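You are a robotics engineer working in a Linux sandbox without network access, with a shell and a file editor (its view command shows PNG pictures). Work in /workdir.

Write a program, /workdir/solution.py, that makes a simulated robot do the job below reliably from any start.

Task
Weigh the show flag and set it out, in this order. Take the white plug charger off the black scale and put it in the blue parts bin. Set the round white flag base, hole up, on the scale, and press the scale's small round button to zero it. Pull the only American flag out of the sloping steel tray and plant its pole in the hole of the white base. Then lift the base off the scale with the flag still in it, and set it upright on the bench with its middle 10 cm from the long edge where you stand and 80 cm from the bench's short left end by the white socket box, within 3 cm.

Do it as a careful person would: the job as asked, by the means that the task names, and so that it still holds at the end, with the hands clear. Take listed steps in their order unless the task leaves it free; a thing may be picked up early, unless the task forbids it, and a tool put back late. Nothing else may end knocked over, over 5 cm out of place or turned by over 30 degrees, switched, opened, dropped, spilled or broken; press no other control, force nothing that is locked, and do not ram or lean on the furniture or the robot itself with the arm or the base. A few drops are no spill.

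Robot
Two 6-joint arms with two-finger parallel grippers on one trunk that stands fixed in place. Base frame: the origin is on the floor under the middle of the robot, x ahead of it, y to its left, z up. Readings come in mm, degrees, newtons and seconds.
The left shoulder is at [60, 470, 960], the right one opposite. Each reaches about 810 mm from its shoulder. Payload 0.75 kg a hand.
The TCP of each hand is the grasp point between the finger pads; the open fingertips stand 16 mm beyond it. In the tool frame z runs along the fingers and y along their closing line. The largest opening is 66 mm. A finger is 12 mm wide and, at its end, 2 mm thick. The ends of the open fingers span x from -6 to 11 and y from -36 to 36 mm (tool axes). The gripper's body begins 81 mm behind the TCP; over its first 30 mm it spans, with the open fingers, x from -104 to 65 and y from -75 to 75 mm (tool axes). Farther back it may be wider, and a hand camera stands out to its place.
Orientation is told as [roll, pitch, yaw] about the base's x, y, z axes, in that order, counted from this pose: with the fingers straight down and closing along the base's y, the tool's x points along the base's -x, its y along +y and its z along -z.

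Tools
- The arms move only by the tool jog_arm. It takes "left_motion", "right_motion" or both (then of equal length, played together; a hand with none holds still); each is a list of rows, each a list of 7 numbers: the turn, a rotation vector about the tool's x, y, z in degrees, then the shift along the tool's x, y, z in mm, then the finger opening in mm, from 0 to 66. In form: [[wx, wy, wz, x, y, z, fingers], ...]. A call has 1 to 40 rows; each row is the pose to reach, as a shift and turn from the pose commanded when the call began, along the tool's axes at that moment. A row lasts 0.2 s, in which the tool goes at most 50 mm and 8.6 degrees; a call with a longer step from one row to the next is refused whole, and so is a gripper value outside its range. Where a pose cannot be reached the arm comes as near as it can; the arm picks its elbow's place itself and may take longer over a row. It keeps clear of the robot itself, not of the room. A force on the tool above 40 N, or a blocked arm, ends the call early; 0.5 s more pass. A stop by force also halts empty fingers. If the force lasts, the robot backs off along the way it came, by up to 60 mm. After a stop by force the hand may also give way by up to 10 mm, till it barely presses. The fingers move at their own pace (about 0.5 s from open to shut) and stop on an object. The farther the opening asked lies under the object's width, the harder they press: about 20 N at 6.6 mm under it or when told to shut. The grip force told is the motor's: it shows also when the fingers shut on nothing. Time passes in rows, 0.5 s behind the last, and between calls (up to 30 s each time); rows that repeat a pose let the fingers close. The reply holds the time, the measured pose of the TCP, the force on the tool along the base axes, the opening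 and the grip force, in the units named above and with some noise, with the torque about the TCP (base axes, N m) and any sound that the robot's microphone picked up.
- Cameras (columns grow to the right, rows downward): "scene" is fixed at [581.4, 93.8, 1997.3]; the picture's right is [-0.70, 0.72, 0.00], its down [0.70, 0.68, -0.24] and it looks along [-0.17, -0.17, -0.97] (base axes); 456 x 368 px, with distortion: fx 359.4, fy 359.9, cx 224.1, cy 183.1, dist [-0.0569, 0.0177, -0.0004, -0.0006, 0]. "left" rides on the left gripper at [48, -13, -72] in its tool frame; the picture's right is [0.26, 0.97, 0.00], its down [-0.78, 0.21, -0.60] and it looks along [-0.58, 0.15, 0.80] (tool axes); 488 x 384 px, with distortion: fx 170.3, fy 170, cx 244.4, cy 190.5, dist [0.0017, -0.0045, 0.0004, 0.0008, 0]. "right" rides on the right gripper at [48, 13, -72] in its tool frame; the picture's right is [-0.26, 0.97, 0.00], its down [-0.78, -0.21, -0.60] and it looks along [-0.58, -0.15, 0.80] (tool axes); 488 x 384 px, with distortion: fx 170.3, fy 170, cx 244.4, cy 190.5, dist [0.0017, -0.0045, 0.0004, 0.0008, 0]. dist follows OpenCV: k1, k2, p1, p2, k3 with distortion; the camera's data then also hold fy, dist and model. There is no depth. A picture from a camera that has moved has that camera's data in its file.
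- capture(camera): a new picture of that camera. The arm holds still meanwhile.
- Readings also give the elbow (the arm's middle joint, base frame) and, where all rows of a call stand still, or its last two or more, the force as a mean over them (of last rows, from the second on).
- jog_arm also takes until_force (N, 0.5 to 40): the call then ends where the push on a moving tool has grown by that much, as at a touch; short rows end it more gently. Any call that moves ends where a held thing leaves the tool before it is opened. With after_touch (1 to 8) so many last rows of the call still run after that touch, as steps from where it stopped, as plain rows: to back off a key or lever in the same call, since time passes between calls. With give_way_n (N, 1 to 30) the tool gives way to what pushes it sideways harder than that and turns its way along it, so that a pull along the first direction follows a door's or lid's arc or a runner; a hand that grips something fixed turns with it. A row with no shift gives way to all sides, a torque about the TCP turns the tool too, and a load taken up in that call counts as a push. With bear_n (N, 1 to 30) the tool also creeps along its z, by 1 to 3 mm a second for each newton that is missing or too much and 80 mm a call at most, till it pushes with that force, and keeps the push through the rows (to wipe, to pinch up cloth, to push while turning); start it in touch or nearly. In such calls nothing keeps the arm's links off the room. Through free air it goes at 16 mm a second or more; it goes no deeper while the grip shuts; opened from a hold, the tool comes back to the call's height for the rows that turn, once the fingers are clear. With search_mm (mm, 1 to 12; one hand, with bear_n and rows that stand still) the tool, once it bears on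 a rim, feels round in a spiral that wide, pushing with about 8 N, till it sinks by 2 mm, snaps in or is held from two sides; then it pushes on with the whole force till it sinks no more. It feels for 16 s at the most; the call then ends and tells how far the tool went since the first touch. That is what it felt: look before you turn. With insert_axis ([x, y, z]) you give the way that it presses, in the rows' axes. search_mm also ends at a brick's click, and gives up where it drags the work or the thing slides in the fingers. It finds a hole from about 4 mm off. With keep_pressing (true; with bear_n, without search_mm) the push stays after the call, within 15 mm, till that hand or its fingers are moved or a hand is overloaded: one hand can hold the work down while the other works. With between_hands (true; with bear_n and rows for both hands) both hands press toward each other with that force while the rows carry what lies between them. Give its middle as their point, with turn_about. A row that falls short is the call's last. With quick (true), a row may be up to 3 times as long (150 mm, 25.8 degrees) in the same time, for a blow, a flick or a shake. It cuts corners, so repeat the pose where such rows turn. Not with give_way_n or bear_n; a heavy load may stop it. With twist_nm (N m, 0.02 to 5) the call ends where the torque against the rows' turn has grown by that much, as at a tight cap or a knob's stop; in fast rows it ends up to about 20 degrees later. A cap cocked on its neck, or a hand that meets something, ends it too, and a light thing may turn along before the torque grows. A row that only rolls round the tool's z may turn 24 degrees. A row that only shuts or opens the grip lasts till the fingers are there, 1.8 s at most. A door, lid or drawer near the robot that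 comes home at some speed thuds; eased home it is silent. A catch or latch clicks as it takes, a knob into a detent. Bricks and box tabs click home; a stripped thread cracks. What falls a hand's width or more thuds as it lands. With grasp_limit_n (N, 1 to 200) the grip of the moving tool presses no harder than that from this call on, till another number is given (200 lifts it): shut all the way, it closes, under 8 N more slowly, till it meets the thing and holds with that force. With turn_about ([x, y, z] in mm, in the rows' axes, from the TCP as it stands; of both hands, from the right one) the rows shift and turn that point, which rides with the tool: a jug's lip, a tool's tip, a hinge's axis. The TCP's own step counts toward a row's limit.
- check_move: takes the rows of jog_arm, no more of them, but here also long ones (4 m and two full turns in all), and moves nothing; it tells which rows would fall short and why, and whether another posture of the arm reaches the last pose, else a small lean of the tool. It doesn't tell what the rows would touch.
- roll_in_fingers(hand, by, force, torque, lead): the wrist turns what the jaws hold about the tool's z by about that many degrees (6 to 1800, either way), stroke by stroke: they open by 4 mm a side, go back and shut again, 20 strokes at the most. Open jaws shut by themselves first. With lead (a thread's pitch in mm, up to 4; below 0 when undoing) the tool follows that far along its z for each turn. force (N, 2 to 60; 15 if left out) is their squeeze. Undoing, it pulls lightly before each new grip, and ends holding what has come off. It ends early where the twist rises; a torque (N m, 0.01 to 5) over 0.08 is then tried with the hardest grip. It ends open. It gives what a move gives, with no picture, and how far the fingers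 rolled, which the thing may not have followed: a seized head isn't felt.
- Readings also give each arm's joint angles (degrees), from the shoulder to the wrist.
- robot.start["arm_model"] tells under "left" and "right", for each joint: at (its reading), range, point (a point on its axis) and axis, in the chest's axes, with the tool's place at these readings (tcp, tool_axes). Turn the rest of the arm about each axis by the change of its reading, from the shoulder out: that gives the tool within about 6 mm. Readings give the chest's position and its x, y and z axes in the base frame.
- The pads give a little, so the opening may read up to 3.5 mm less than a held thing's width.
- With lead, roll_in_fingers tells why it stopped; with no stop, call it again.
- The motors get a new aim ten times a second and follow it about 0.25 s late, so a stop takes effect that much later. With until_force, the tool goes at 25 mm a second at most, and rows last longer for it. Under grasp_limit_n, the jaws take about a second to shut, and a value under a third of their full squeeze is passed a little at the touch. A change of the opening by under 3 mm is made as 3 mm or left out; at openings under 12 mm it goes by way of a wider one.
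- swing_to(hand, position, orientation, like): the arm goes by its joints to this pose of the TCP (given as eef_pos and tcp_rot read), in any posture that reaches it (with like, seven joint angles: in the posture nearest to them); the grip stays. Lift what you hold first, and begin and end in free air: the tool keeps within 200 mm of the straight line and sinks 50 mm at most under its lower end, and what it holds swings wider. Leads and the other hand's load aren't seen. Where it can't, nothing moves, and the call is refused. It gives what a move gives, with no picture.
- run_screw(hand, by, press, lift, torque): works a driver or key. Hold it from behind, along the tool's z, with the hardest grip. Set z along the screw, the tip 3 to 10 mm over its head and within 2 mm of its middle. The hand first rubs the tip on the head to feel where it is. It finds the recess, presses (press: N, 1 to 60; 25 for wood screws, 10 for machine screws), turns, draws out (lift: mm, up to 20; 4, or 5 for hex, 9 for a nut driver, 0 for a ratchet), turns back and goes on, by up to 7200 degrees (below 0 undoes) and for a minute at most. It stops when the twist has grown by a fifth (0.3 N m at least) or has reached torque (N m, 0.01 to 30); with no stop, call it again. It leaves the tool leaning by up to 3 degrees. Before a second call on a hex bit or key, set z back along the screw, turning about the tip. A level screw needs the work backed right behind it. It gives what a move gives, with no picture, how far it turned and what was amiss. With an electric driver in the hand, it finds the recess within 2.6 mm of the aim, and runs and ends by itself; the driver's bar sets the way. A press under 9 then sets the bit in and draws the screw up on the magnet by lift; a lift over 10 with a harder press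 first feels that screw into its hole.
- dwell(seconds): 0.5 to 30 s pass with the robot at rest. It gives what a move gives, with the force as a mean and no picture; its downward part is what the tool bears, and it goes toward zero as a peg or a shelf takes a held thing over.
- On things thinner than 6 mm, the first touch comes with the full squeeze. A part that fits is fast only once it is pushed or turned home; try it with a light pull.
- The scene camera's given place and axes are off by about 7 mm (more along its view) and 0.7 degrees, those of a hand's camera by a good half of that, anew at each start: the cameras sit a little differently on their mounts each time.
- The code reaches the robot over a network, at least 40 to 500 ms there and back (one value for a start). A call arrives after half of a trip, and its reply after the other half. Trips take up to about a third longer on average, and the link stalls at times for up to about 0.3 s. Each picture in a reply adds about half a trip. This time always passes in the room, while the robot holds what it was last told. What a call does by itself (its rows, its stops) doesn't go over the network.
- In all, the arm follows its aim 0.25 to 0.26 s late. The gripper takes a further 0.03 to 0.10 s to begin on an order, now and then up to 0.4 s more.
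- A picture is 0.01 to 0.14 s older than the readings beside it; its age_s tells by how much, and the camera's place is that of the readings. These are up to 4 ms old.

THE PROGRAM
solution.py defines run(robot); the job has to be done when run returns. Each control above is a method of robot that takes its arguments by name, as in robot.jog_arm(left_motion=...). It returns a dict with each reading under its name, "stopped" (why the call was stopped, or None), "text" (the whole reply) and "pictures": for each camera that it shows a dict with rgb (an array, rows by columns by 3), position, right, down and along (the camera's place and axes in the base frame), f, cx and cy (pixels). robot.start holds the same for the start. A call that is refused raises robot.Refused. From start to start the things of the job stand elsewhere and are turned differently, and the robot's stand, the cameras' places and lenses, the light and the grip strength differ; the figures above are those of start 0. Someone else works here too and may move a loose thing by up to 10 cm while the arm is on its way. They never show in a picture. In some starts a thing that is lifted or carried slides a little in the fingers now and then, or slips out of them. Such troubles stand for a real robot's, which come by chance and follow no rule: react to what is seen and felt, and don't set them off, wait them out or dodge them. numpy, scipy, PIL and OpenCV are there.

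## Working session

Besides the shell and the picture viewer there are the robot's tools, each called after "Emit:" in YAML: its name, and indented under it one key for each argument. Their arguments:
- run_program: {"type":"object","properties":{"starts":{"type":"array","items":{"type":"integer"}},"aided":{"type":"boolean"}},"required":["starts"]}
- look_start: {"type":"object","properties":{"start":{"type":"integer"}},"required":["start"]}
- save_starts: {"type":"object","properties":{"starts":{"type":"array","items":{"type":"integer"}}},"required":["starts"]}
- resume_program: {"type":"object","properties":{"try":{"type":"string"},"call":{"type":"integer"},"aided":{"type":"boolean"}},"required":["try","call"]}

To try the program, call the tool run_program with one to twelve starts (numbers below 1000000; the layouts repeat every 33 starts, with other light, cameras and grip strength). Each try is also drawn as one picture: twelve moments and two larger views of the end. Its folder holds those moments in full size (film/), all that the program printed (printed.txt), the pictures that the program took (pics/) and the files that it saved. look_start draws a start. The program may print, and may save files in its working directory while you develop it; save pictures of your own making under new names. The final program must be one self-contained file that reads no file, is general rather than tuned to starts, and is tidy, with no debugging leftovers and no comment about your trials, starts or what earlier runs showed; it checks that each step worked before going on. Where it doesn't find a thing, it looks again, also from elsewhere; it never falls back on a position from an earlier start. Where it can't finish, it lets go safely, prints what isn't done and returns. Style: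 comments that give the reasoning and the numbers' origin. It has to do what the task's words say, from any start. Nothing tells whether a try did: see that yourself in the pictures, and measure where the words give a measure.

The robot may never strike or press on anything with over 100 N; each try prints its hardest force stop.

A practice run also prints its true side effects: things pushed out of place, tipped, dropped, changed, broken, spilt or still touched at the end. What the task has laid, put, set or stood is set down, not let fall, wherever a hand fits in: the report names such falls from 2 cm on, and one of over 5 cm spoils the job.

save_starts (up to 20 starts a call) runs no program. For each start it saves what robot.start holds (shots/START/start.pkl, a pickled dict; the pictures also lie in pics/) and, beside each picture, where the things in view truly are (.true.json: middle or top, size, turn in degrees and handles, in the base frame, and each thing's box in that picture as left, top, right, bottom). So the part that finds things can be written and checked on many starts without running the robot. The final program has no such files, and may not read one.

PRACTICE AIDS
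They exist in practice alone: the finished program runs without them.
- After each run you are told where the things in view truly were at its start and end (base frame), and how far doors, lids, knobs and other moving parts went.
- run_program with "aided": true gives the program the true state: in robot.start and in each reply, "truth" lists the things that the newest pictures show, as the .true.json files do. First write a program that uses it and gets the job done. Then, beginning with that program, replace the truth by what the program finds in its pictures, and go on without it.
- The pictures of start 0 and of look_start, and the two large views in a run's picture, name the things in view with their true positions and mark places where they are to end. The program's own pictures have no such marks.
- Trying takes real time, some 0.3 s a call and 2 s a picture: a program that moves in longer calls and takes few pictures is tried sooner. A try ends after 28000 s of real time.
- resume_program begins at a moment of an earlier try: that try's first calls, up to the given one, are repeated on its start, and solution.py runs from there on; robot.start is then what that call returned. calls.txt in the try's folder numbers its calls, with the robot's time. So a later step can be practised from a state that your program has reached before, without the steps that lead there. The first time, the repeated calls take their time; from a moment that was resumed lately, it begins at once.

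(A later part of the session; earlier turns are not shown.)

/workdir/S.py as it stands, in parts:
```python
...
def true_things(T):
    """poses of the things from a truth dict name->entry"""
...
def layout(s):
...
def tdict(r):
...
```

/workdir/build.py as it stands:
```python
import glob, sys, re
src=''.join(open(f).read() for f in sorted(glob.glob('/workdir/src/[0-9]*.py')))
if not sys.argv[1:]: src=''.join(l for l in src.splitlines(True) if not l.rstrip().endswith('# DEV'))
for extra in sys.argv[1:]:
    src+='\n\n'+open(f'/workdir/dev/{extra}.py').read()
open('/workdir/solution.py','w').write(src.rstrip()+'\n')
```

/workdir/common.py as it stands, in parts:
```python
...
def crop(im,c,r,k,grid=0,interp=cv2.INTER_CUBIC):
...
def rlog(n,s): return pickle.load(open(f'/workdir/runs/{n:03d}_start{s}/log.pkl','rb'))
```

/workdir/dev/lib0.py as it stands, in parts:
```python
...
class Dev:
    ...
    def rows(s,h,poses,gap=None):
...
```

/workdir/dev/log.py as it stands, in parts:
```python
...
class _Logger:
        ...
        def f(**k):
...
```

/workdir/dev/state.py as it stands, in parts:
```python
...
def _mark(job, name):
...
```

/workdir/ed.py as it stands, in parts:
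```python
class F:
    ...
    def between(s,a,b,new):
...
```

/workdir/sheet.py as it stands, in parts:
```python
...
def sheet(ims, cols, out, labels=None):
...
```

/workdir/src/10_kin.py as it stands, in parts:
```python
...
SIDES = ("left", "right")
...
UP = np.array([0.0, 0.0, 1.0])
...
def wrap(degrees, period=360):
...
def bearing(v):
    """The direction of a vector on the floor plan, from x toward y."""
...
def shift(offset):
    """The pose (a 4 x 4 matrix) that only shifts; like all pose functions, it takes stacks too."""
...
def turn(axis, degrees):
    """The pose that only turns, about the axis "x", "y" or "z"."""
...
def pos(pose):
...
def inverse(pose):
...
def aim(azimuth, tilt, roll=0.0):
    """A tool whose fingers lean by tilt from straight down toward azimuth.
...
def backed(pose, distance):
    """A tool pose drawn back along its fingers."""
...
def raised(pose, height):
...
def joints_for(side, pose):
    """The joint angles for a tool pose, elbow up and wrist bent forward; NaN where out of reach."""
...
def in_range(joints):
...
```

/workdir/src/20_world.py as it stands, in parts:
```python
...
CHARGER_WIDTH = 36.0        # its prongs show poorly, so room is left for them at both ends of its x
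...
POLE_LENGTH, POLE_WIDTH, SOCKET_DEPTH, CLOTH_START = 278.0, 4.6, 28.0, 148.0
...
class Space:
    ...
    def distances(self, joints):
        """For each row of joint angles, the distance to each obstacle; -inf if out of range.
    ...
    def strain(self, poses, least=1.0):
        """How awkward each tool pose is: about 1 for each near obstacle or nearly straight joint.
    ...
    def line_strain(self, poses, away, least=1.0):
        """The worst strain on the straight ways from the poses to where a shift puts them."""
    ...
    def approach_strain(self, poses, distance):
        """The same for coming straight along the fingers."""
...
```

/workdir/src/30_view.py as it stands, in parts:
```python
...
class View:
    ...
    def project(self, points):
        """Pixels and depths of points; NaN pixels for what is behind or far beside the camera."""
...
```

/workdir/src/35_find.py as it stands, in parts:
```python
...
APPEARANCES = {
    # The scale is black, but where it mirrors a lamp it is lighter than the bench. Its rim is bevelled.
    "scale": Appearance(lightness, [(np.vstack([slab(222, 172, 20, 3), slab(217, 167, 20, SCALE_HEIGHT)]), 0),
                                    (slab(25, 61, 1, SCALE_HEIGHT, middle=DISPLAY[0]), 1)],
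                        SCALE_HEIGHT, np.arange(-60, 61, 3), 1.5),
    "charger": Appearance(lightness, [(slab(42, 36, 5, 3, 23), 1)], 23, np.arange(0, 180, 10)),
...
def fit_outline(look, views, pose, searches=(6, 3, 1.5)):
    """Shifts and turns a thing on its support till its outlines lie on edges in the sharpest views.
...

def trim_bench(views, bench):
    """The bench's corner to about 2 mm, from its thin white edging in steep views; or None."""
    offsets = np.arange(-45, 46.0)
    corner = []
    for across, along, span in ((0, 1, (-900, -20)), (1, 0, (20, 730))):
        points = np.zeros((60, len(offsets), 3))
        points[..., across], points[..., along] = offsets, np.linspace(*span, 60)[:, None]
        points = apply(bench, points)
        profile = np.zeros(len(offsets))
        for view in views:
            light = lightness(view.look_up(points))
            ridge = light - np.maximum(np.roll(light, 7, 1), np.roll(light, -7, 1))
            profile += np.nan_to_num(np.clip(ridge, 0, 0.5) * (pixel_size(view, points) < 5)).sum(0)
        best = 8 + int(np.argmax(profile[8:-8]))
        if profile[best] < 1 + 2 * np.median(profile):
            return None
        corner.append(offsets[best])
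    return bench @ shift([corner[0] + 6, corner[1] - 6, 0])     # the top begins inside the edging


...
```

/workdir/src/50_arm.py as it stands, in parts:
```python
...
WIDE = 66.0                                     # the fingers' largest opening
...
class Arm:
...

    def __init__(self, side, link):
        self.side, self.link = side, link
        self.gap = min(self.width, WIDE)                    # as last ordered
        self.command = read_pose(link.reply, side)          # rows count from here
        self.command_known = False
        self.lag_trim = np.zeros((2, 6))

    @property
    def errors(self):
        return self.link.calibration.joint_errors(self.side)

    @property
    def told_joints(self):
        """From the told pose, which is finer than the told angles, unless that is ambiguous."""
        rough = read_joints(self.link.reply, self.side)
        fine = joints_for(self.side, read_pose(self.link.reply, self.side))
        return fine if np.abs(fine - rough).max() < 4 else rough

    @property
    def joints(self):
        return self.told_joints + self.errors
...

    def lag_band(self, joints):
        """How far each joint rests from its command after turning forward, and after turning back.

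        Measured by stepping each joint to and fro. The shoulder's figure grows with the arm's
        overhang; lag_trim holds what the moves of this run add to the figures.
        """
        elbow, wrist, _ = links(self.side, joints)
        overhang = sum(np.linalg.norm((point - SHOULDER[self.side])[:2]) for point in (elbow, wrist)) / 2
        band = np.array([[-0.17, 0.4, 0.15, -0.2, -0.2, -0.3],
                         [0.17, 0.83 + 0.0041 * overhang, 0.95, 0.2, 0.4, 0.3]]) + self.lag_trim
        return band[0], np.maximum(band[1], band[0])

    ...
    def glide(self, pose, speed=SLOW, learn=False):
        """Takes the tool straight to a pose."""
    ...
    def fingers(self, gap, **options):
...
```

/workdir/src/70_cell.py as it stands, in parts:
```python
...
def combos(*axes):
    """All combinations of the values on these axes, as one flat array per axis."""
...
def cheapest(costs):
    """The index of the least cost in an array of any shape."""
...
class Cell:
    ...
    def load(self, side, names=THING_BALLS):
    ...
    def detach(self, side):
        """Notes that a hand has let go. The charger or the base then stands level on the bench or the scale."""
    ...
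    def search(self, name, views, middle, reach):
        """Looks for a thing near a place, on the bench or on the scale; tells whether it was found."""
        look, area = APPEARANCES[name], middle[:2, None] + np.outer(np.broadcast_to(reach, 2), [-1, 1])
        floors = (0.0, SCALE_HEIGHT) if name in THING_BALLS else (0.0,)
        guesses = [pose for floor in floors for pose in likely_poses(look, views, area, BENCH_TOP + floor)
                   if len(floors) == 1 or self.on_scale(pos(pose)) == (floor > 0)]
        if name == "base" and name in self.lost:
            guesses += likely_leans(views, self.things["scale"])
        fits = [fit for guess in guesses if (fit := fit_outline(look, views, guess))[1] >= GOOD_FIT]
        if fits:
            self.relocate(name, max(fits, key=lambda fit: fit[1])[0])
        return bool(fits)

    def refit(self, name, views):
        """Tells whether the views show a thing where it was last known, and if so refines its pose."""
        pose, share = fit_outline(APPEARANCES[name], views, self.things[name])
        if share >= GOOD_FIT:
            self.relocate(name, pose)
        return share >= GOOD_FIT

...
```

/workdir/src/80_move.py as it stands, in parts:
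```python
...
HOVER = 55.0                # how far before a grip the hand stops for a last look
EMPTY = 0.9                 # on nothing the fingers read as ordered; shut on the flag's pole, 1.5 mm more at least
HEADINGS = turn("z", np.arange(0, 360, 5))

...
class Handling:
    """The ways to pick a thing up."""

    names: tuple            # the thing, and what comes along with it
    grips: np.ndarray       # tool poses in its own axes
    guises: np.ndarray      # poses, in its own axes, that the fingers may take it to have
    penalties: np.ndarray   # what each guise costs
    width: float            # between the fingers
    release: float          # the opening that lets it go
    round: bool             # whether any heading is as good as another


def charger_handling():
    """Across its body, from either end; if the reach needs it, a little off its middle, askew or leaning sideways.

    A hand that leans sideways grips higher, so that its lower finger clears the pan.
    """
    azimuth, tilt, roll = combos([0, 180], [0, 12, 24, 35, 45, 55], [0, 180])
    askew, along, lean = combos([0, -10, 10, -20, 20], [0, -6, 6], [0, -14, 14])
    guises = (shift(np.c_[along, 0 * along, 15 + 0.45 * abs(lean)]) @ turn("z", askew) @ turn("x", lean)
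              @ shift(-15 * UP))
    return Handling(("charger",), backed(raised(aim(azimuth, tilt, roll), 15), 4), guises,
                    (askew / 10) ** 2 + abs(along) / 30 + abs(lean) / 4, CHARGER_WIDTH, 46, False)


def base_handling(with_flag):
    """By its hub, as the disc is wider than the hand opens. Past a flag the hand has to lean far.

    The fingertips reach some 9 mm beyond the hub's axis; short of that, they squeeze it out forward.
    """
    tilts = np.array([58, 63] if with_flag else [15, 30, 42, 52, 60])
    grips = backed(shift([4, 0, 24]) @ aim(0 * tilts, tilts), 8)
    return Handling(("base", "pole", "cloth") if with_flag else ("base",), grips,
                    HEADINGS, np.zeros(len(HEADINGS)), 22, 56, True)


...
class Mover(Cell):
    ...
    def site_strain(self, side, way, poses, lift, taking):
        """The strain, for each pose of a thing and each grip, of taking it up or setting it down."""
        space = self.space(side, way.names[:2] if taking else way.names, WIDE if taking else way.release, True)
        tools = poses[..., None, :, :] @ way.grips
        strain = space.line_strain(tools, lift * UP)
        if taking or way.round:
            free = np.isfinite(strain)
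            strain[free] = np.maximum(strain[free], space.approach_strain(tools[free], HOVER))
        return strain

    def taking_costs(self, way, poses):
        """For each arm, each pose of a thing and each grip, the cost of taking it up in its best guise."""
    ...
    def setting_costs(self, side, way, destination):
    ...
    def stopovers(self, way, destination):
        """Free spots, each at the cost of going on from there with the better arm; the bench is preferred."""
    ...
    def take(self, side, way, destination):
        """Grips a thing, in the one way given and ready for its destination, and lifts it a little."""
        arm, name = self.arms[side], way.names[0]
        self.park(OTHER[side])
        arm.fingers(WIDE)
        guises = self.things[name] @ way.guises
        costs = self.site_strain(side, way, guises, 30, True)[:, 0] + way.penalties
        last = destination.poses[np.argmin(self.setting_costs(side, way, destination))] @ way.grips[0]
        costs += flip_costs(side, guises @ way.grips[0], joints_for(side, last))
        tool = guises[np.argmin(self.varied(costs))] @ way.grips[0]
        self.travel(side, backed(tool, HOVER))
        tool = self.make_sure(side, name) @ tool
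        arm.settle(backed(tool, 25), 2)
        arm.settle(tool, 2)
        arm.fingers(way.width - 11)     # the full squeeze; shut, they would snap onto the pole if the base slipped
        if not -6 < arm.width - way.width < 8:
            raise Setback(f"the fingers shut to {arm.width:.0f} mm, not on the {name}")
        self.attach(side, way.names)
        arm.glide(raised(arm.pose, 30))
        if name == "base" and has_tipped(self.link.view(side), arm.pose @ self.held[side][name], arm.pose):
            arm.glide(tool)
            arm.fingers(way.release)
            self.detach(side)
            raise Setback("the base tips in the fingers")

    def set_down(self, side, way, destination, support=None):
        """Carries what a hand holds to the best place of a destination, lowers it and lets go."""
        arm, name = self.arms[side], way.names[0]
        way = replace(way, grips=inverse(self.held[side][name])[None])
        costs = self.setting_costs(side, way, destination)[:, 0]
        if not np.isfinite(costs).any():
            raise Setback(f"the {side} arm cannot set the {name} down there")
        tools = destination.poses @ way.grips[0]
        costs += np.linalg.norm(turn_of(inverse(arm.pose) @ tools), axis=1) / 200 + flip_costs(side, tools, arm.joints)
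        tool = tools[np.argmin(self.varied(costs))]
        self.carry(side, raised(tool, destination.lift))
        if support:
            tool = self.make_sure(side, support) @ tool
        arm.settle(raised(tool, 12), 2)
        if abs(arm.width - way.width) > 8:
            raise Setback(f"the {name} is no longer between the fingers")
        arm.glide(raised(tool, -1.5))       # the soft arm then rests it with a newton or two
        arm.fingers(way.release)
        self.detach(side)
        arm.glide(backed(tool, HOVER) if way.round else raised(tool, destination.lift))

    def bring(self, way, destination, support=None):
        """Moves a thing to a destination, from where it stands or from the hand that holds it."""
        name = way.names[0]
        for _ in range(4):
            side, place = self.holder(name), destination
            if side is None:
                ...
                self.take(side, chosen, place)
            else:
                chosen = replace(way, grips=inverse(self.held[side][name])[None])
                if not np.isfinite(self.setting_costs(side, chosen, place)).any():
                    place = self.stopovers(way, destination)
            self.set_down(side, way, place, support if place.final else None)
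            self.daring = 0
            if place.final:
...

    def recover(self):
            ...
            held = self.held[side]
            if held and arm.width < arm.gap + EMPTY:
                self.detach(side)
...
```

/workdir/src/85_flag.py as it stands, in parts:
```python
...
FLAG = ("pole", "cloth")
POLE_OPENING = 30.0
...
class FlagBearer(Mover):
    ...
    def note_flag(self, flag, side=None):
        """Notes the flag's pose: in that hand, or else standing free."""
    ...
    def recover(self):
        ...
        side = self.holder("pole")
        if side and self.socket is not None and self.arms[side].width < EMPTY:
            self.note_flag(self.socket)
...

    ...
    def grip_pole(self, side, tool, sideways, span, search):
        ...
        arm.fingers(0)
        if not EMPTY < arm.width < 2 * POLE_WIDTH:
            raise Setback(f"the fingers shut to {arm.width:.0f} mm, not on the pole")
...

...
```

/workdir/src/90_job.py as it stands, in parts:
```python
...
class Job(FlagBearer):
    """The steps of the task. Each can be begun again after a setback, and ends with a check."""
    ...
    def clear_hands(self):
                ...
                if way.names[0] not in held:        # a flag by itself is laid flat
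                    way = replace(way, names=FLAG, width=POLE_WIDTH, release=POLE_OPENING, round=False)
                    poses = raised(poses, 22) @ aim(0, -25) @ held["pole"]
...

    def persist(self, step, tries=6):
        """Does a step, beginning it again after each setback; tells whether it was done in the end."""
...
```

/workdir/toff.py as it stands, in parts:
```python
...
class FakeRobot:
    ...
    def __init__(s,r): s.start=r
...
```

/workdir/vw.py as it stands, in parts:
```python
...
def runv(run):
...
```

```bash
cd /workdir && export OMP_NUM_THREADS=1 && cat vw.py tl.py toff.py; sed -n 40,60p tfeas.py; python - <<'E'
from S import *
L=C.rlog(52,131); ST=pickle.load(open('runs/052_start131/states.pkl','rb'))
last=None
for i,(n,k,r) in enumerate(L[:147]):
    if i<64: continue
    T=tdict(r); c=T.get('plug charger')
    st=ST.get(i); e=st['things'].get('charger') if st else None
    row=(None if c is None else (c['centre'],c['yaw']), None if e is None else (pos(e).round().tolist(),round(float(bearing(e[:3,0])))))
    if row!=last: print(i,n,k.get('camera',''),row)
    last=row
E
```

```text
from S import *
import sys,glob
def runv(run):
    d=sorted(glob.glob(f'/workdir/runs/{run}*'))[0]; L=pickle.load(open(d+'/log.pkl','rb')); st=pickle.load(open(d+'/states.pkl','rb')) if glob.glob(d+'/states.pkl') else {}
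    V=dict(log_views(L)[3:]); c=Calibration()
    if st: c.errors=list(st.values())[-1]['err']
    c.place(list(V.values())); return L,V,st,c
if __name__=='__main__':
    L,V,st,c=runv(sys.argv[1]); a,b=int(sys.argv[2]),int(sys.argv[3]); ks=[k for k in V if a<=k<=b]
    sheet([V[k].rgb for k in ks],4,'v/a.png',['%d %s'%(k,V[k].camera) for k in ks])
from tsi2 import *
def listing(run,a,b):
    L,V,st,c=runv(run)
    for k in range(a,min(b+1,len(L))):
        n,arg,r=L[k]
        if n=='capture':
            T=tdict(r); print(k,'capture',arg['camera'],{x[:8]:T[x]['centre'] for x in ('flag desk stand','plug charger','small american flag') if x in T}); continue
        side='left' if 'left_motion' in arg or arg.get('hand')=='left' else 'right'
        s=st.get(k,st.get(k-1)); P=pose_at(L,c,k+1,side)
        print(k,n,side,len(arg.get(side+'_motion',[])),'t %.0f'%r['t'],pos(P).round(1),'z',P[:3,2].round(2),'gap',r[side+'_finger_gap'],'J',read_joints(r,side).round(0),{h:(P@p)[:3,3].round(1).tolist() for h,p in s['held'][side].items() if h!='cloth'})
if __name__=='__main__': listing(sys.argv[1],int(sys.argv[2]),int(sys.argv[3]))
from tsi2 import *
class FakeRobot:
    class Refused(Exception): pass
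    def __init__(s,r): s.start=r
def job_at(run,key):
    L,V,st,c=runv(run); s=st[key]
    k=key if isinstance(key,int) else [j for j in st if isinstance(j,int) and st[j] is s][0]
    r=[r for n,_,r in L[:k+1] if 'left_eef_pos' in r][-1]
    job=Job(FakeRobot(r)); job.link.calibration.errors=s['err']; job.bench=s['bench']; job.things=dict(s['things']); job.held={a:dict(b) for a,b in s['held'].items()}; vars(job).update(s['extra'])
    for sd,a in job.arms.items(): a.gap,a.command,a.command_known,a.lag_trim=s['arms'][sd]
    return job
if __name__=='__main__':
    job=job_at('031_start30',59)
    for n,p in job.things.items(): print(n,pos(p),bearing(p[:3,0]))
    print('bench',pos(job.bench))
    way=charger_handling(); dest=job.bin_places()
    guises=job.things['charger']@way.guises
    for side in SIDES:
        print(side,'take',(job.site_strain(side,way,guises,30,True)+way.penalties[:,None]).min(0).reshape(2,6,2).round(1).tolist())
        print(side,'set',job.setting_costs(side,way,dest).min(0).reshape(2,6,2).round(1).tolist())
    print(len(job.free_spots(way.names)))
    so=job.stopovers(way,dest); print(len(so.poses), np.unique(pos(so.poses),axis=0))
    for side in SIDES: print(side,job.setting_costs(side,way,so).min(0,initial=np.inf).reshape(2,6,2).round(1).tolist())
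        job.note_flag(raised(shift(pos(job.things['base'])),7)@turn('z',rng.uniform(0,360)))
        res.append(sim_bring(job,base_handling(True),job.goal_places()))
    except Setback as e: res.append('FAIL '+str(e))
    return res
if __name__=='__main__':
    for s in eval(sys.argv[1]):
        for seed in eval(sys.argv[2]):
            t=time.time(); print(s,seed,' | '.join(trial(s,seed)),'%.0fs'%(time.time()-t),flush=True)
64 jog_arm  (([480.0, 155.0, 820.0], 90.0), None)
66 jog_arm  (([480.0, 155.0, 820.0], 90.0), ([477.0, 148.0, 808.0], 91))
69 jog_arm  (([570.0, 110.0, 820.0], 85.0), ([477.0, 148.0, 808.0], 91))
75 capture left (([570.0, 110.0, 820.0], 85.0), ([567.0, 100.0, 808.0], 173))
86 capture left (([570.0, 110.0, 820.0], 85.0), ([570.0, 103.0, 808.0], 176))
90 jog_arm  (([575.0, 110.0, 820.0], 72.0), ([570.0, 103.0, 808.0], 176))
91 jog_arm  (([574.0, 112.0, 820.0], 72.0), ([570.0, 103.0, 808.0], 176))
92 jog_arm  (([574.0, 113.0, 821.0], 72.0), ([570.0, 103.0, 808.0], 176))
93 jog_arm  (([574.0, 108.0, 822.0], 70.0), ([570.0, 103.0, 808.0], 176))
94 jog_arm  (([574.0, 115.0, 821.0], 72.0), ([570.0, 103.0, 808.0], 176))
95 jog_arm  (([571.0, 116.0, 820.0], 75.0), ([570.0, 103.0, 808.0], 176))
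103 capture left (([571.0, 116.0, 820.0], 75.0), ([567.0, 107.0, 808.0], 172))
107 jog_arm  (([574.0, 119.0, 822.0], 91.0), ([567.0, 107.0, 808.0], 172))
108 jog_arm  (([575.0, 113.0, 822.0], 94.0), ([567.0, 107.0, 808.0], 172))
109 jog_arm  (([578.0, 121.0, 821.0], 98.0), ([567.0, 107.0, 808.0], 172))
110 jog_arm  (([576.0, 123.0, 820.0], 102.0), ([567.0, 107.0, 808.0], 172))
120 capture left (([576.0, 123.0, 820.0], 102.0), ([575.0, 118.0, 808.0], 102))
128 capture scene (([576.0, 123.0, 820.0], 102.0), ([576.0, 119.0, 808.0], 103))
135 jog_arm  (([578.0, 124.0, 820.0], 103.0), None)
136 jog_arm  (([579.0, 124.0, 848.0], 103.0), None)
137 jog_arm  (([581.0, 191.0, 901.0], 88.0), None)
138 jog_arm  (([433.0, 314.0, 898.0], 87.0), None)
141 jog_arm  (([434.0, 313.0, 840.0], 87.0), None)
142 jog_arm  (([436.0, 312.0, 827.0], 87.0), None)
143 jog_arm  (([433.0, 321.0, 809.0], 94.0), ([428.0, 311.0, 790.0], 87))
146 capture left (([433.0, 321.0, 809.0], 94.0), None)
```

```bash
cd /workdir && export OMP_NUM_THREADS=1 && cat > tc5.py <<'E'
from vw import *
L,V,st,c=runv('052_start131')
ims=[];lab=[]
for k in V:
    if 66<k<=128:
        t=tdict(L[k][2]).get('plug charger')
        if t is None: continue
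        p=V[k].project(np.array(t['centre'],float))[0]
        if np.isfinite(p).all(): ims.append(C.crop(V[k].rgb,p,40,3)); lab.append('%d %s'%(k,V[k].camera))
sheet(ims,6,'v/a.png',lab)
look=APPEARANCES['charger']
for ks in ([73,75],[75],[86],[101,103]):
    vs=[V[k] for k in ks if k in V]
    t=true_things(tdict(L[ks[-1]][2]))['charger']
    print(ks,[ (pos(f[0]).round(),round(float(bearing(f[0][:3,0]))),round(f[1],2)) for f in (fit_outline(look,vs,t@turn('z',a)) for a in (0,90))])
print([k for k in V if 66<k<=128])
E
python tc5.py
```

```text
[73, 75] [(array([565., 105., 808.]), 86, np.float64(0.92)), (array([566., 100., 808.]), 176, np.float64(0.86))]
[75] [(array([569., 102., 808.]), 85, nan), (array([569., 102., 808.]), 175, nan)]
[86] [(array([566., 105., 808.]), 86, np.float64(0.98)), (array([570., 103., 808.]), 176, np.float64(0.63))]
[101, 103] [(array([566., 112., 808.]), 76, np.float64(0.96)), (array([568., 108., 808.]), 166, np.float64(0.56))]
[67, 70, 71, 73, 75, 78, 82, 83, 86, 97, 100, 101, 103, 112, 115, 116, 118, 120, 123, 127, 128]
```

View /workdir/v/a.png

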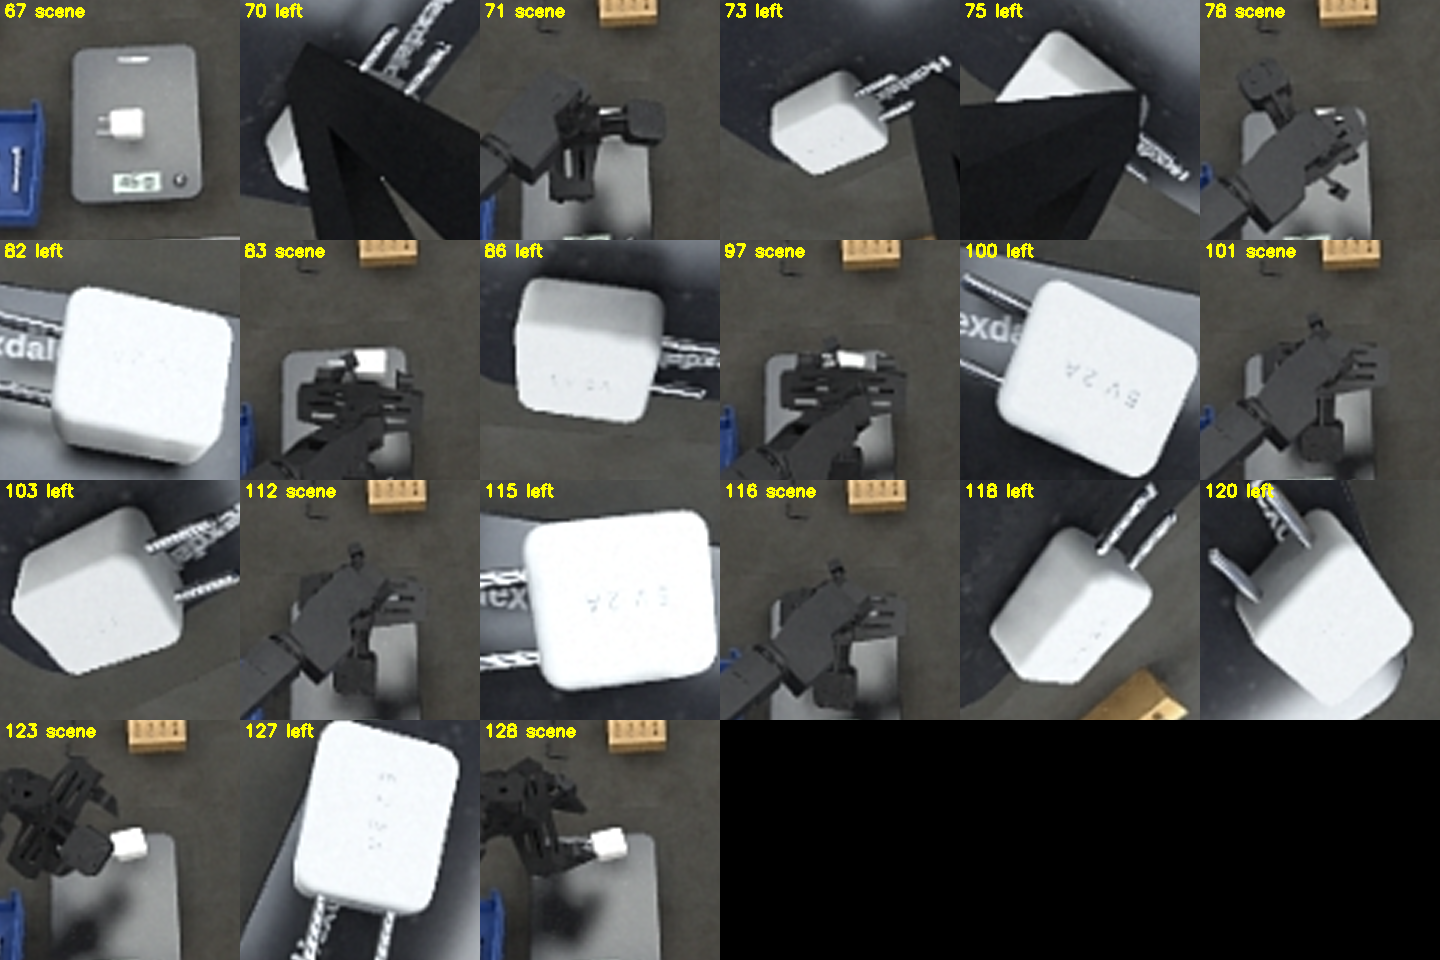

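```bash
cd /workdir && export OMP_NUM_THREADS=1 && cat tmoved.py | head -30; cat > tmv4.py <<'E'
from S import *
import glob,re,os
seen=set(); n=0
for d in sorted(glob.glob('runs/0[2-9]*_start*')):
    if not os.path.exists(d+'/log.pkl'): continue
    s=int(re.search(r'start(\d+)',d).group(1))
    if s in seen: continue
    L=pickle.load(open(d+'/log.pkl','rb'))
    if len(L)<90 or 'truth' not in L[0][2]: continue
    seen.add(s); prev={}; T0=tdict(L[0][2])
    for i,(nm,k,r) in enumerate(L):
        T=tdict(r)
        for name in ('plug charger','flag desk stand','parts bin','kitchen scale pan'):
            if name not in T: continue
            c=np.array(T[name].get('centre',T[name].get('top')),float); y=T[name]['yaw']
            if name in prev:
                p,py=prev[name]
                gap=min(r.get('left_gripper_force',0),99)+r.get('right_gripper_force',0) if 'left_eef_pos' in r else 0
                if np.linalg.norm(c-p)>25 and abs(c[2]-p[2])<2 and c[2]<826 and gap<3:
                    sc=np.array(T0['kitchen scale pan']['top'],float) if 'kitchen scale pan' in T0 else np.zeros(3)
                    print(d[5:],i,name[:9],p,(c-p)[:2],'%.0f'%np.linalg.norm(c-p),'turn %.0f'%wrap(y-py),'from pan',(c-sc)[:2] if name[0]=='p' else '')
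            prev[name]=(c,y)
print(len(seen))
E
python tmv4.py
```

```text
from tsi2 import *
import glob,os
def moved(run,names=('parts bin','kitchen scale pan')):
    L=pickle.load(open(f'runs/{run}/log.pkl','rb')); last={}
    for k,(n,a,r) in enumerate(L):
        T=tdict(r)
        for nm in names:
            if nm in T:
                p=np.array(T[nm].get('centre',T[nm].get('top')))
                if nm in last and np.linalg.norm(p-last[nm][1])>1.5: print(run,nm,'between',last[nm][0],k,last[nm][1],p)
                last[nm]=(k,p)
if __name__=='__main__':
    for pat in sys.argv[1:]:
        for d in sorted(glob.glob('runs/'+pat)): moved(os.path.basename(d))
023_start13 64 plug char [ 430. -161.  820.] [-56. -10.] 57 turn 8 from pan [-84.  10.]
026_start18 84 plug char [389.  39. 802.] [36. 48.] 60 turn -5 from pan [-161.   87.]
027_start28 87 flag desk [ 581. -366.  806.] [-85.  13.] 86 turn 1 from pan 
029_start12 86 flag desk [ 624. -183.  806.] [-94.  23.] 97 turn -2 from pan 
029_start6 86 flag desk [ 572. -218.  806.] [-38. -45.] 59 turn -2 from pan 
031_start25 66 plug char [533.  20. 820.] [ 56. -19.] 59 turn -7 from pan [28.  1.]
031_start29 150 flag desk [ 507. -175.  806.] [23. 17.] 29 turn 27 from pan 
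031_start29 172 flag desk [ 530. -158.  806.] [17. 33.] 37 turn 26 from pan 
031_start32 82 flag desk [ 478. -119.  806.] [-67.  64.] 93 turn -1 from pan 
033_start35 67 plug char [446. 120. 820.] [ 87. -16.] 88 turn -4 from pan [59.  4.]
041_start107 89 flag desk [502. -87. 806.] [ 41. -53.] 67 turn -3 from pan 
046_start108 90 flag desk [ 606. -423.  806.] [-16.  85.] 86 turn 0 from pan 
046_start110 66 flag desk [ 454. -398.  806.] [ 266. -102.] 285 turn 114 from pan 
046_start110 76 flag desk [ 720. -500.  806.] [-266.  102.] 285 turn -114 from pan 
048_start118 67 plug char [480. 150. 820.] [ 90. -38.] 98 turn 0 from pan [ 62. -18.]
048_start119 90 flag desk [549. -69. 806.] [-77.  14.] 78 turn 2 from pan 
048_start121 88 flag desk [548. -63. 806.] [-27. -91.] 95 turn 1 from pan 
049_start128 64 plug char [530.   7. 820.] [-55.   6.] 55 turn 8 from pan [-83.  26.]
052_start302 72 plug char [559. 120. 820.] [ 71. -28.] 76 turn -3 from pan [43. -8.]
052_start304 91 flag desk [ 415. -110.  806.] [56. 21.] 60 turn 2 from pan 
79
```

```bash
cd /workdir && export OMP_NUM_THREADS=1 && python - <<'E'
s=open('toff.py').read()
s=s.replace("def __init__(s,r): s.start=r","def __init__(s,r,p): s.start=r; s.p=p\n    def capture(s,camera): return dict(pictures=s.p)").replace("Job(FakeRobot(r))","Job(FakeRobot(r,L[0][2]['pictures']))")
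open('toff.py','w').write(s)
E
cat > tfar.py <<'E'
from tfeas import *
def setup(s):
    job=base_job; o=layout(s); job.bench=o.pop('bench'); fl=o.pop('flag'); job.things=o; job.note_flag(fl); job.setbacks=0; job.daring=0; return job
if __name__=='__main__':
  way=charger_handling()
  for s in eval(sys.argv[1]):
    row=[]
    for d in ((0,0),(60,-20),(90,-38),(95,0),(90,22),(-60,10),(-90,-30)):
        job=setup(s); job.things['charger']=shift([*d,0])@job.things['charger']
        c=job.taking_costs(way,job.things['charger']).min(1)
        row.append('%s%.0f'%('lr'[np.argmin(c)],c.min()) if np.isfinite(c.min()) else '--')
    print(s,pos(setup(s).things['charger'])[:2].round(),row,flush=True)
E
python tfar.py 'range(17)' > v/f1.txt & python tfar.py 'range(17,33)' > v/f2.txt; wait; cat v/f1.txt v/f2.txt
```

```text
0 [569. 212.] ['l1', 'l2', 'l5', 'l5', 'l3', 'l1', 'l1']
1 [480.  78.] ['l1', 'l2', 'l2', 'l2', 'l2', 'l1', 'l1']
2 [446. 112.] ['l1', 'l1', 'l1', 'l1', 'l1', 'l1', 'l1']
3 [480. 190.] ['l1', 'l1', 'l1', 'l1', 'l1', 'l1', 'l1']
4 [485.  62.] ['l1', 'l1', 'l2', 'l1', 'l1', 'l1', 'r1']
5 [559. 112.] ['l1', 'l2', 'l7', 'l5', 'l5', 'l1', 'l1']
6 [520.  12.] ['l1', 'l5', 'r8', 'l6', 'l6', 'r1', 'r1']
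7 [480.  74.] ['l1', 'l2', 'l2', 'l2', 'l2', 'l1', 'l1']
8 [537. 112.] ['l1', 'l2', 'l5', 'l3', 'l2', 'l1', 'l1']
9 [ 572. -188.] ['r1', 'r2', 'r3', 'r6', 'r5', 'r1', 'r1']
10 [581. 112.] ['l1', 'l5', '--', 'l10', 'l7', 'l1', 'l1']
11 [ 464. -238.] ['r1', 'r1', 'r1', 'r1', 'r1', 'r1', 'r1']
12 [528.  12.] ['l1', 'l5', 'r10', 'l9', 'l5', 'r1', 'r1']
13 [ 430. -170.] ['r1', 'r1', 'r1', 'r1', 'r1', 'r1', 'r1']
14 [480.  -8.] ['r1', 'r1', 'r2', 'r2', 'r3', 'r1', 'r1']
15 [530.  36.] ['r2', 'r6', 'r9', 'l8', 'l8', 'r1', 'r1']
16 [576. 112.] ['l2', 'l6', '--', '--', '--', 'l1', 'l1']
17 [598.  62.] ['l2', '--', '--', '--', '--', 'l2', 'l1']
18 [558.  12.] ['r3', 'r10', '--', '--', 'l10', 'r1', 'r1']
19 [480. 142.] ['l1', 'l1', 'l1', 'l1', 'l1', 'l1', 'l1']
20 [619. 162.] ['l4', '--', '--', '--', '--', 'l1', 'l1']
21 [527.  12.] ['l1', 'l5', 'r10', 'l10', 'l5', 'r1', 'r1']
22 [486. 162.] ['l1', 'l1', 'l1', 'l1', 'l1', 'l1', 'l1']
23 [525. -88.] ['r1', 'r1', 'r2', 'r3', 'r3', 'r1', 'r1']
24 [537.  12.] ['l2', 'r7', 'r10', '--', '--', 'r1', 'r1']
25 [533.  12.] ['r2', 'l6', 'r10', '--', 'l6', 'r1', 'r1']
26 [530. 222.] ['l1', 'l1', 'l1', 'l2', 'l2', 'l1', 'l1']
27 [530. 112.] ['l1', 'l2', 'l3', 'l3', 'l3', 'l1', 'l1']
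28 [ 594. -188.] ['r1', 'r3', 'r7', 'r9', 'r8', 'r1', 'r1']
29 [530.  -2.] ['r1', 'r3', 'r6', 'r10', '--', 'r1', 'r1']
30 [499. -38.] ['r1', 'r1', 'r2', 'r2', 'r3', 'r1', 'r1']
31 [480.  76.] ['l1', 'l1', 'l1', 'l1', 'l2', 'l1', 'l1']
32 [480. 146.] ['l1', 'l1', 'l1', 'l1', 'l1', 'l1', 'l1']
```

```bash
cd /workdir && export OMP_NUM_THREADS=1 && cat > tc6.py <<'E'
from vw import *
look=APPEARANCES['charger']; rows=[]
for d in sorted(glob.glob('runs/04[689]_start*')+glob.glob('runs/052_start*')):
    L,V,st,c=runv(d[5:])
    if 'survey' not in st: continue
    k0=[j for j in st if isinstance(j,int) and st[j] is st['survey']]; k0=k0[0] if k0 else 60
    for k,v in V.items():
        T=tdict(L[k][2])
        if k<k0-6 or 'plug charger' not in T or abs(T['plug charger']['centre'][2]-820)>1.5: continue
        t=true_things(T)['charger']
        if v.camera!='scene' and np.linalg.norm(v.eye-pos(t))>400: continue
        t=shift([-2,-1,0])@t
        a,b=(fit_outline(look,[v],t@turn('z',q))[1] for q in (0,90))
        if np.isfinite(a+b) and max(a,b)>.5: rows.append((v.camera=='scene',a,b,int(d.split('start')[1]),k))
R=np.array(rows)
for sc in (0,1):
    r=R[R[:,0]==sc]; print(sc,len(r),np.percentile(r[:,1]-r[:,2],[0,2,5,10,25,50]).round(2)); print(r[np.argsort(r[:,1]-r[:,2])[:5]])
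E
python tc6.py
```

```text
0 82 [-0.05  0.08  0.11  0.19  0.3   0.4 ]
[[  0.     0.49   0.54 130.    54.  ]
 [  0.     0.7    0.65 303.    55.  ]
 [  0.     0.89   0.79 305.    56.  ]
 [  0.     0.97   0.87 307.    55.  ]
 [  0.     0.95   0.84 131.    73.  ]]
1 153 [-0.02  0.    0.04  0.11  0.2   0.25]
[[  1.     0.83   0.85 123.    67.  ]
 [  1.     1.     1.   115.    70.  ]
 [  1.     1.     1.   116.    86.  ]
 [  1.     1.     1.   303.    69.  ]
 [  1.     0.83   0.81 108.    99.  ]]
```

```bash
cd /workdir && export OMP_NUM_THREADS=1 && python - <<'E'
from ed import F
with F('80_move.py') as r:
    r.between('def charger_handling():','def base_handling','''def charger_handling():
    """Across its body, from either end; if the reach needs it, a little off its middle or askew.

    Askew it either turns square in the fingers, or is held by two corners, which lie 51 mm apart.
    Up to 42 degrees the fingers stay clear of its prongs.
    """
    azimuth, tilt, roll = combos([0, 180], [0, 12, 24, 35, 45, 55], [0, 180])
    askew, along = combos([0, -10, 10, -20, 20, -31, 31, -42, 42], [0, -6, 6])
    guises = shift(np.c_[along, 0 * along, 0 * along]) @ turn("z", askew)
    return Handling(("charger",), backed(raised(aim(azimuth, tilt, roll), 15), 4), guises,
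                    np.minimum(askew ** 2 / 100, 3 + abs(askew) / 20) + abs(along) / 30, (CHARGER_WIDTH, 51), 10, False)


''')
    r('''    width: float            # between the fingers
    release: float          # the opening that lets it go
''','''    widths: tuple           # its least and its greatest width between the fingers
    release: float          # how much wider they open to let it go
''')
    r('np.zeros(len(HEADINGS)), 22, 56, True)','np.zeros(len(HEADINGS)), (22, 25), 34, True)')
    r('''        space = self.space(side, way.names[:2] if taking else way.names, WIDE if taking else way.release, True)
''','''        gap = WIDE if taking else way.widths[0] + way.release
        space = self.space(side, way.names[:2] if taking else way.names, gap, True)
''')
    r('''        arm.fingers(way.width - 11)     # the full squeeze; shut, they would snap onto the pole if the base slipped
        if not -6 < arm.width - way.width < 8:
''','''        arm.fingers(way.widths[0] - 11)     # the full squeeze; shut, they would snap onto the pole if the base slipped
        print('   grip %s %.1f' % (name, arm.width), 'askew %.0f' % wrap(bearing((inverse(self.things[name]) @ tool)[:3, 1]) - 90, 180))  # DEV
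        if not way.widths[0] - 6 < arm.width < way.widths[1] + 5:
''')
    r('''            arm.glide(tool)
            arm.fingers(way.release)
''','''            arm.glide(tool)
            arm.fingers(arm.width + way.release)
''')
    r('''        way = replace(way, grips=inverse(self.held[side][name])[None])
        costs = self.setting_costs''','''        way = self.as_held(side, way)
        costs = self.setting_costs''')
    r('''        if abs(arm.width - way.width) > 8:
''','''        if arm.is_empty:
''')
    r('''        arm.fingers(way.release)
        self.detach(side)
        arm.glide(backed''','''        arm.fingers(arm.width + way.release)
        self.detach(side)
        arm.glide(backed''')
    r('''            else:
                chosen = replace(way, grips=inverse(self.held[side][name])[None])
                if not np.isfinite(self.setting_costs(side, chosen, place)).any():
                    place = self.stopovers(way, destination)
''','''            if not np.isfinite(self.setting_costs(side, self.as_held(side, way), place)).any():
                place = self.stopovers(way, destination)
''')
    r('''    def set_down(self''','''    def as_held(self, side, way):
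        """A handling narrowed down to the grip that a hand has."""
        return replace(way, grips=inverse(self.held[side][way.names[0]])[None], widths=(self.arms[side].width,) * 2)

    def set_down(self''')
    r('if held and arm.width < arm.gap + EMPTY:','if held and arm.is_empty:')
    r('''EMPTY = 0.9                 # on nothing the fingers read as ordered; shut on the flag's pole, 1.5 mm more at least
''','')
with F('50_arm.py') as r:
    r('''    def lag_band(self''','''    @property
    def is_empty(self):
        """On nothing the fingers read as ordered; shut on the flag's pole, 1.5 mm more at least."""
        return self.width < self.gap + 0.9

    def lag_band(self''')
with F('85_flag.py') as r:
    r('self.arms[side].width < EMPTY','self.arms[side].is_empty')
    r('if not EMPTY < arm.width < 2 * POLE_WIDTH:','if arm.is_empty or arm.width > 2 * POLE_WIDTH:')
with F('90_job.py') as r:
    r('way = replace(way, names=FLAG, width=POLE_WIDTH, release=POLE_OPENING, round=False)','way = replace(way, names=FLAG, release=POLE_OPENING, round=False)')
with F('35_find.py') as r:
    r('''def trim_bench(''','''def fit_thing(name, views, pose):
    """The same for a thing by its name. The charger is nearly square, so it is also tried turned by a right angle."""
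    fit = fit_outline(APPEARANCES[name], views, pose)
    if name == "charger":
        turned = fit_outline(APPEARANCES[name], views, pose @ turn("z", 90))
        return turned if turned[1] > fit[1] + 0.06 else fit     # in a poor view the two differ by up to 0.05
    return fit


def trim_bench(''')
with F('70_cell.py') as r:
    r('(fit := fit_outline(look, views, guess))[1]','(fit := fit_thing(name, views, guess))[1]')
    r('pose, share = fit_outline(APPEARANCES[name], views, self.things[name])','pose, share = fit_thing(name, views, self.things[name])')
E
grep -n "EMPTY\|way.width\b" src/*; python tfar.py '[5,6,10,12,15,16]' > v/f1.txt & python tfar.py '[17,18,20,21,24,25,28,29]' > v/f2.txt; wait; cat v/f1.txt v/f2.txt
```

```text
5 [559. 112.] ['l1', 'l2', 'l6', 'l5', 'l5', 'l1', 'l1']
6 [520.  12.] ['l1', 'l5', 'r7', 'l6', 'l6', 'r1', 'r1']
10 [581. 112.] ['l1', 'l5', 'l7', 'l6', 'l6', 'l1', 'l1']
12 [528.  12.] ['l1', 'l5', 'r7', 'l6', 'l5', 'r1', 'r1']
15 [530.  36.] ['r2', 'r6', 'r6', 'l7', '--', 'r1', 'r1']
16 [576. 112.] ['l2', 'l6', 'l6', 'l7', 'l8', 'l1', 'l1']
17 [598.  62.] ['l2', 'l7', '--', '--', 'l7', 'l2', 'l1']
18 [558.  12.] ['r3', 'r7', 'r8', '--', 'l7', 'r1', 'r1']
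20 [619. 162.] ['l4', 'l7', 'l7', '--', '--', 'l1', 'l1']
21 [527.  12.] ['l1', 'l5', 'r7', 'l6', 'l5', 'r1', 'r1']
24 [537.  12.] ['l2', 'l6', 'r7', '--', 'l7', 'r1', 'r1']
25 [533.  12.] ['r2', 'l6', 'r7', 'l6', 'l6', 'r1', 'r1']
28 [ 594. -188.] ['r1', 'r3', 'r6', 'r7', 'r6', 'r1', 'r1']
29 [530.  -2.] ['r1', 'r3', 'r6', 'r6', '--', 'r1', 'r1']
```

```bash
cd /workdir && export OMP_NUM_THREADS=1 && cat > tfar2.py <<'E'
from tfar import *
way=charger_handling()
for s,d in ((15,(90,22)),(29,(90,22)),(18,(95,0)),(17,(90,-38)),(20,(95,0))):
    job=setup(s); P=job.things['charger']=shift([*d,0])@job.things['charger']
    print(s,pos(P),'bench',pos(job.bench)[:2],'scale',pos(job.things['scale'])[:2],'bin',pos(job.things['bin'])[:2])
    for side in SIDES:
        sp=job.space(side,('charger',),WIDE,True)
        T=(P@way.guises)[:,None]@way.grips; J=joints_for(side,T); ok=in_range(J); D=sp.distances(J)
        cl=D.min(-1); b=cheapest(-cl)
        print('  ',side,'in range',ok.sum(),'best clearance %.1f'%cl[b],'obstacle',np.argmin(D[b]),J[b].round(),T[b][:3,2].round(2), 'strain',np.isfinite(sp.strain(T)).sum(), np.isfinite(sp.line_strain(T,30*UP)).sum(), np.isfinite(sp.approach_strain(T,55)).sum())
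print([n for n in job.things])
E
python tfar2.py
```

```text
15 [620.   58.5 808. ] bench [385. 595.] scale [540.  25.] bin [480. 175.]
   left in range 40 best clearance 2.3 obstacle 14 [-27.  60.  54. -63.  39.  85.] [ 0.28 -0.77 -0.57] strain 5 5 0
   right in range 0 best clearance -inf obstacle 0 [43. nan nan nan nan nan] [ 0.  0. -1.] strain 0 0 0
29 [620.   20.5 808. ] bench [385. 595.] scale [540. -13.] bin [480. 137.]
   left in range 18 best clearance 0.3 obstacle 17 [-30.  64.  45. -58.  39.  77.] [ 0.28 -0.77 -0.57] strain 0 0 0
   right in range 4 best clearance 2.3 obstacle 14 [ 39.  63.  48.  27.  17. -31.] [ 0.55  0.61 -0.57] strain 2 2 0
18 [653.   11.5 808. ] bench [335. 645.] scale [568.   0.] bin [458. 176.]
   left in range 0 best clearance -inf obstacle 0 [-38.  nan  nan  nan  nan  nan] [ 0.  0. -1.] strain 0 0 0
   right in range 0 best clearance -inf obstacle 0 [39. nan nan nan nan nan] [ 0.  0. -1.] strain 0 0 0
17 [688.   23.5 808. ] bench [385. 695.] scale [608.  50.] bin [455. 221.]
   left in range 0 best clearance -inf obstacle 0 [-35.  nan  nan  nan  nan  nan] [ 0.  0. -1.] strain 0 0 0
   right in range 0 best clearance -inf obstacle 0 [38. nan nan nan nan nan] [ 0.  0. -1.] strain 0 0 0
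20 [714.  161.5 808. ] bench [385. 795.] scale [629. 150.] bin [662. 305.]
   left in range 6 best clearance 0.2 obstacle 17 [-19.  63.  48. -54.  29.  68.] [ 0.55 -0.61 -0.57] strain 0 0 0
   right in range 0 best clearance -inf obstacle 0 [44. nan nan nan nan nan] [ 0.  0. -1.] strain 0 0 0
['scale', 'charger', 'base', 'bin', 'pole', 'cloth']
```

```bash
cd /workdir && cat > dev/t12.py <<'E'
_ch = charger_handling
def _run(robot):
    job = Job(robot)
    job.persist(job.survey); _mark(job, 'survey')
    global charger_handling
    pick = [42, -42, 31, -31, 42, -42][int(robot.start['left_eef_pos'][2] * 10) % 6]
    def charger_handling():
        way = _ch()
        askew = bearing(way.guises[:, :3, 0])
        return replace(way, penalties=np.where(abs(askew - pick) < 1, 0, np.where(abs(askew + pick) < 1, 2, 20)) + abs(pos(way.guises)[:, 0]) / 30)
    job.persist(job.charger_to_bin); job.persist(job.clear_hands)
E
python build.py state log && python -c "import solution"
```

```text
(no output)
```

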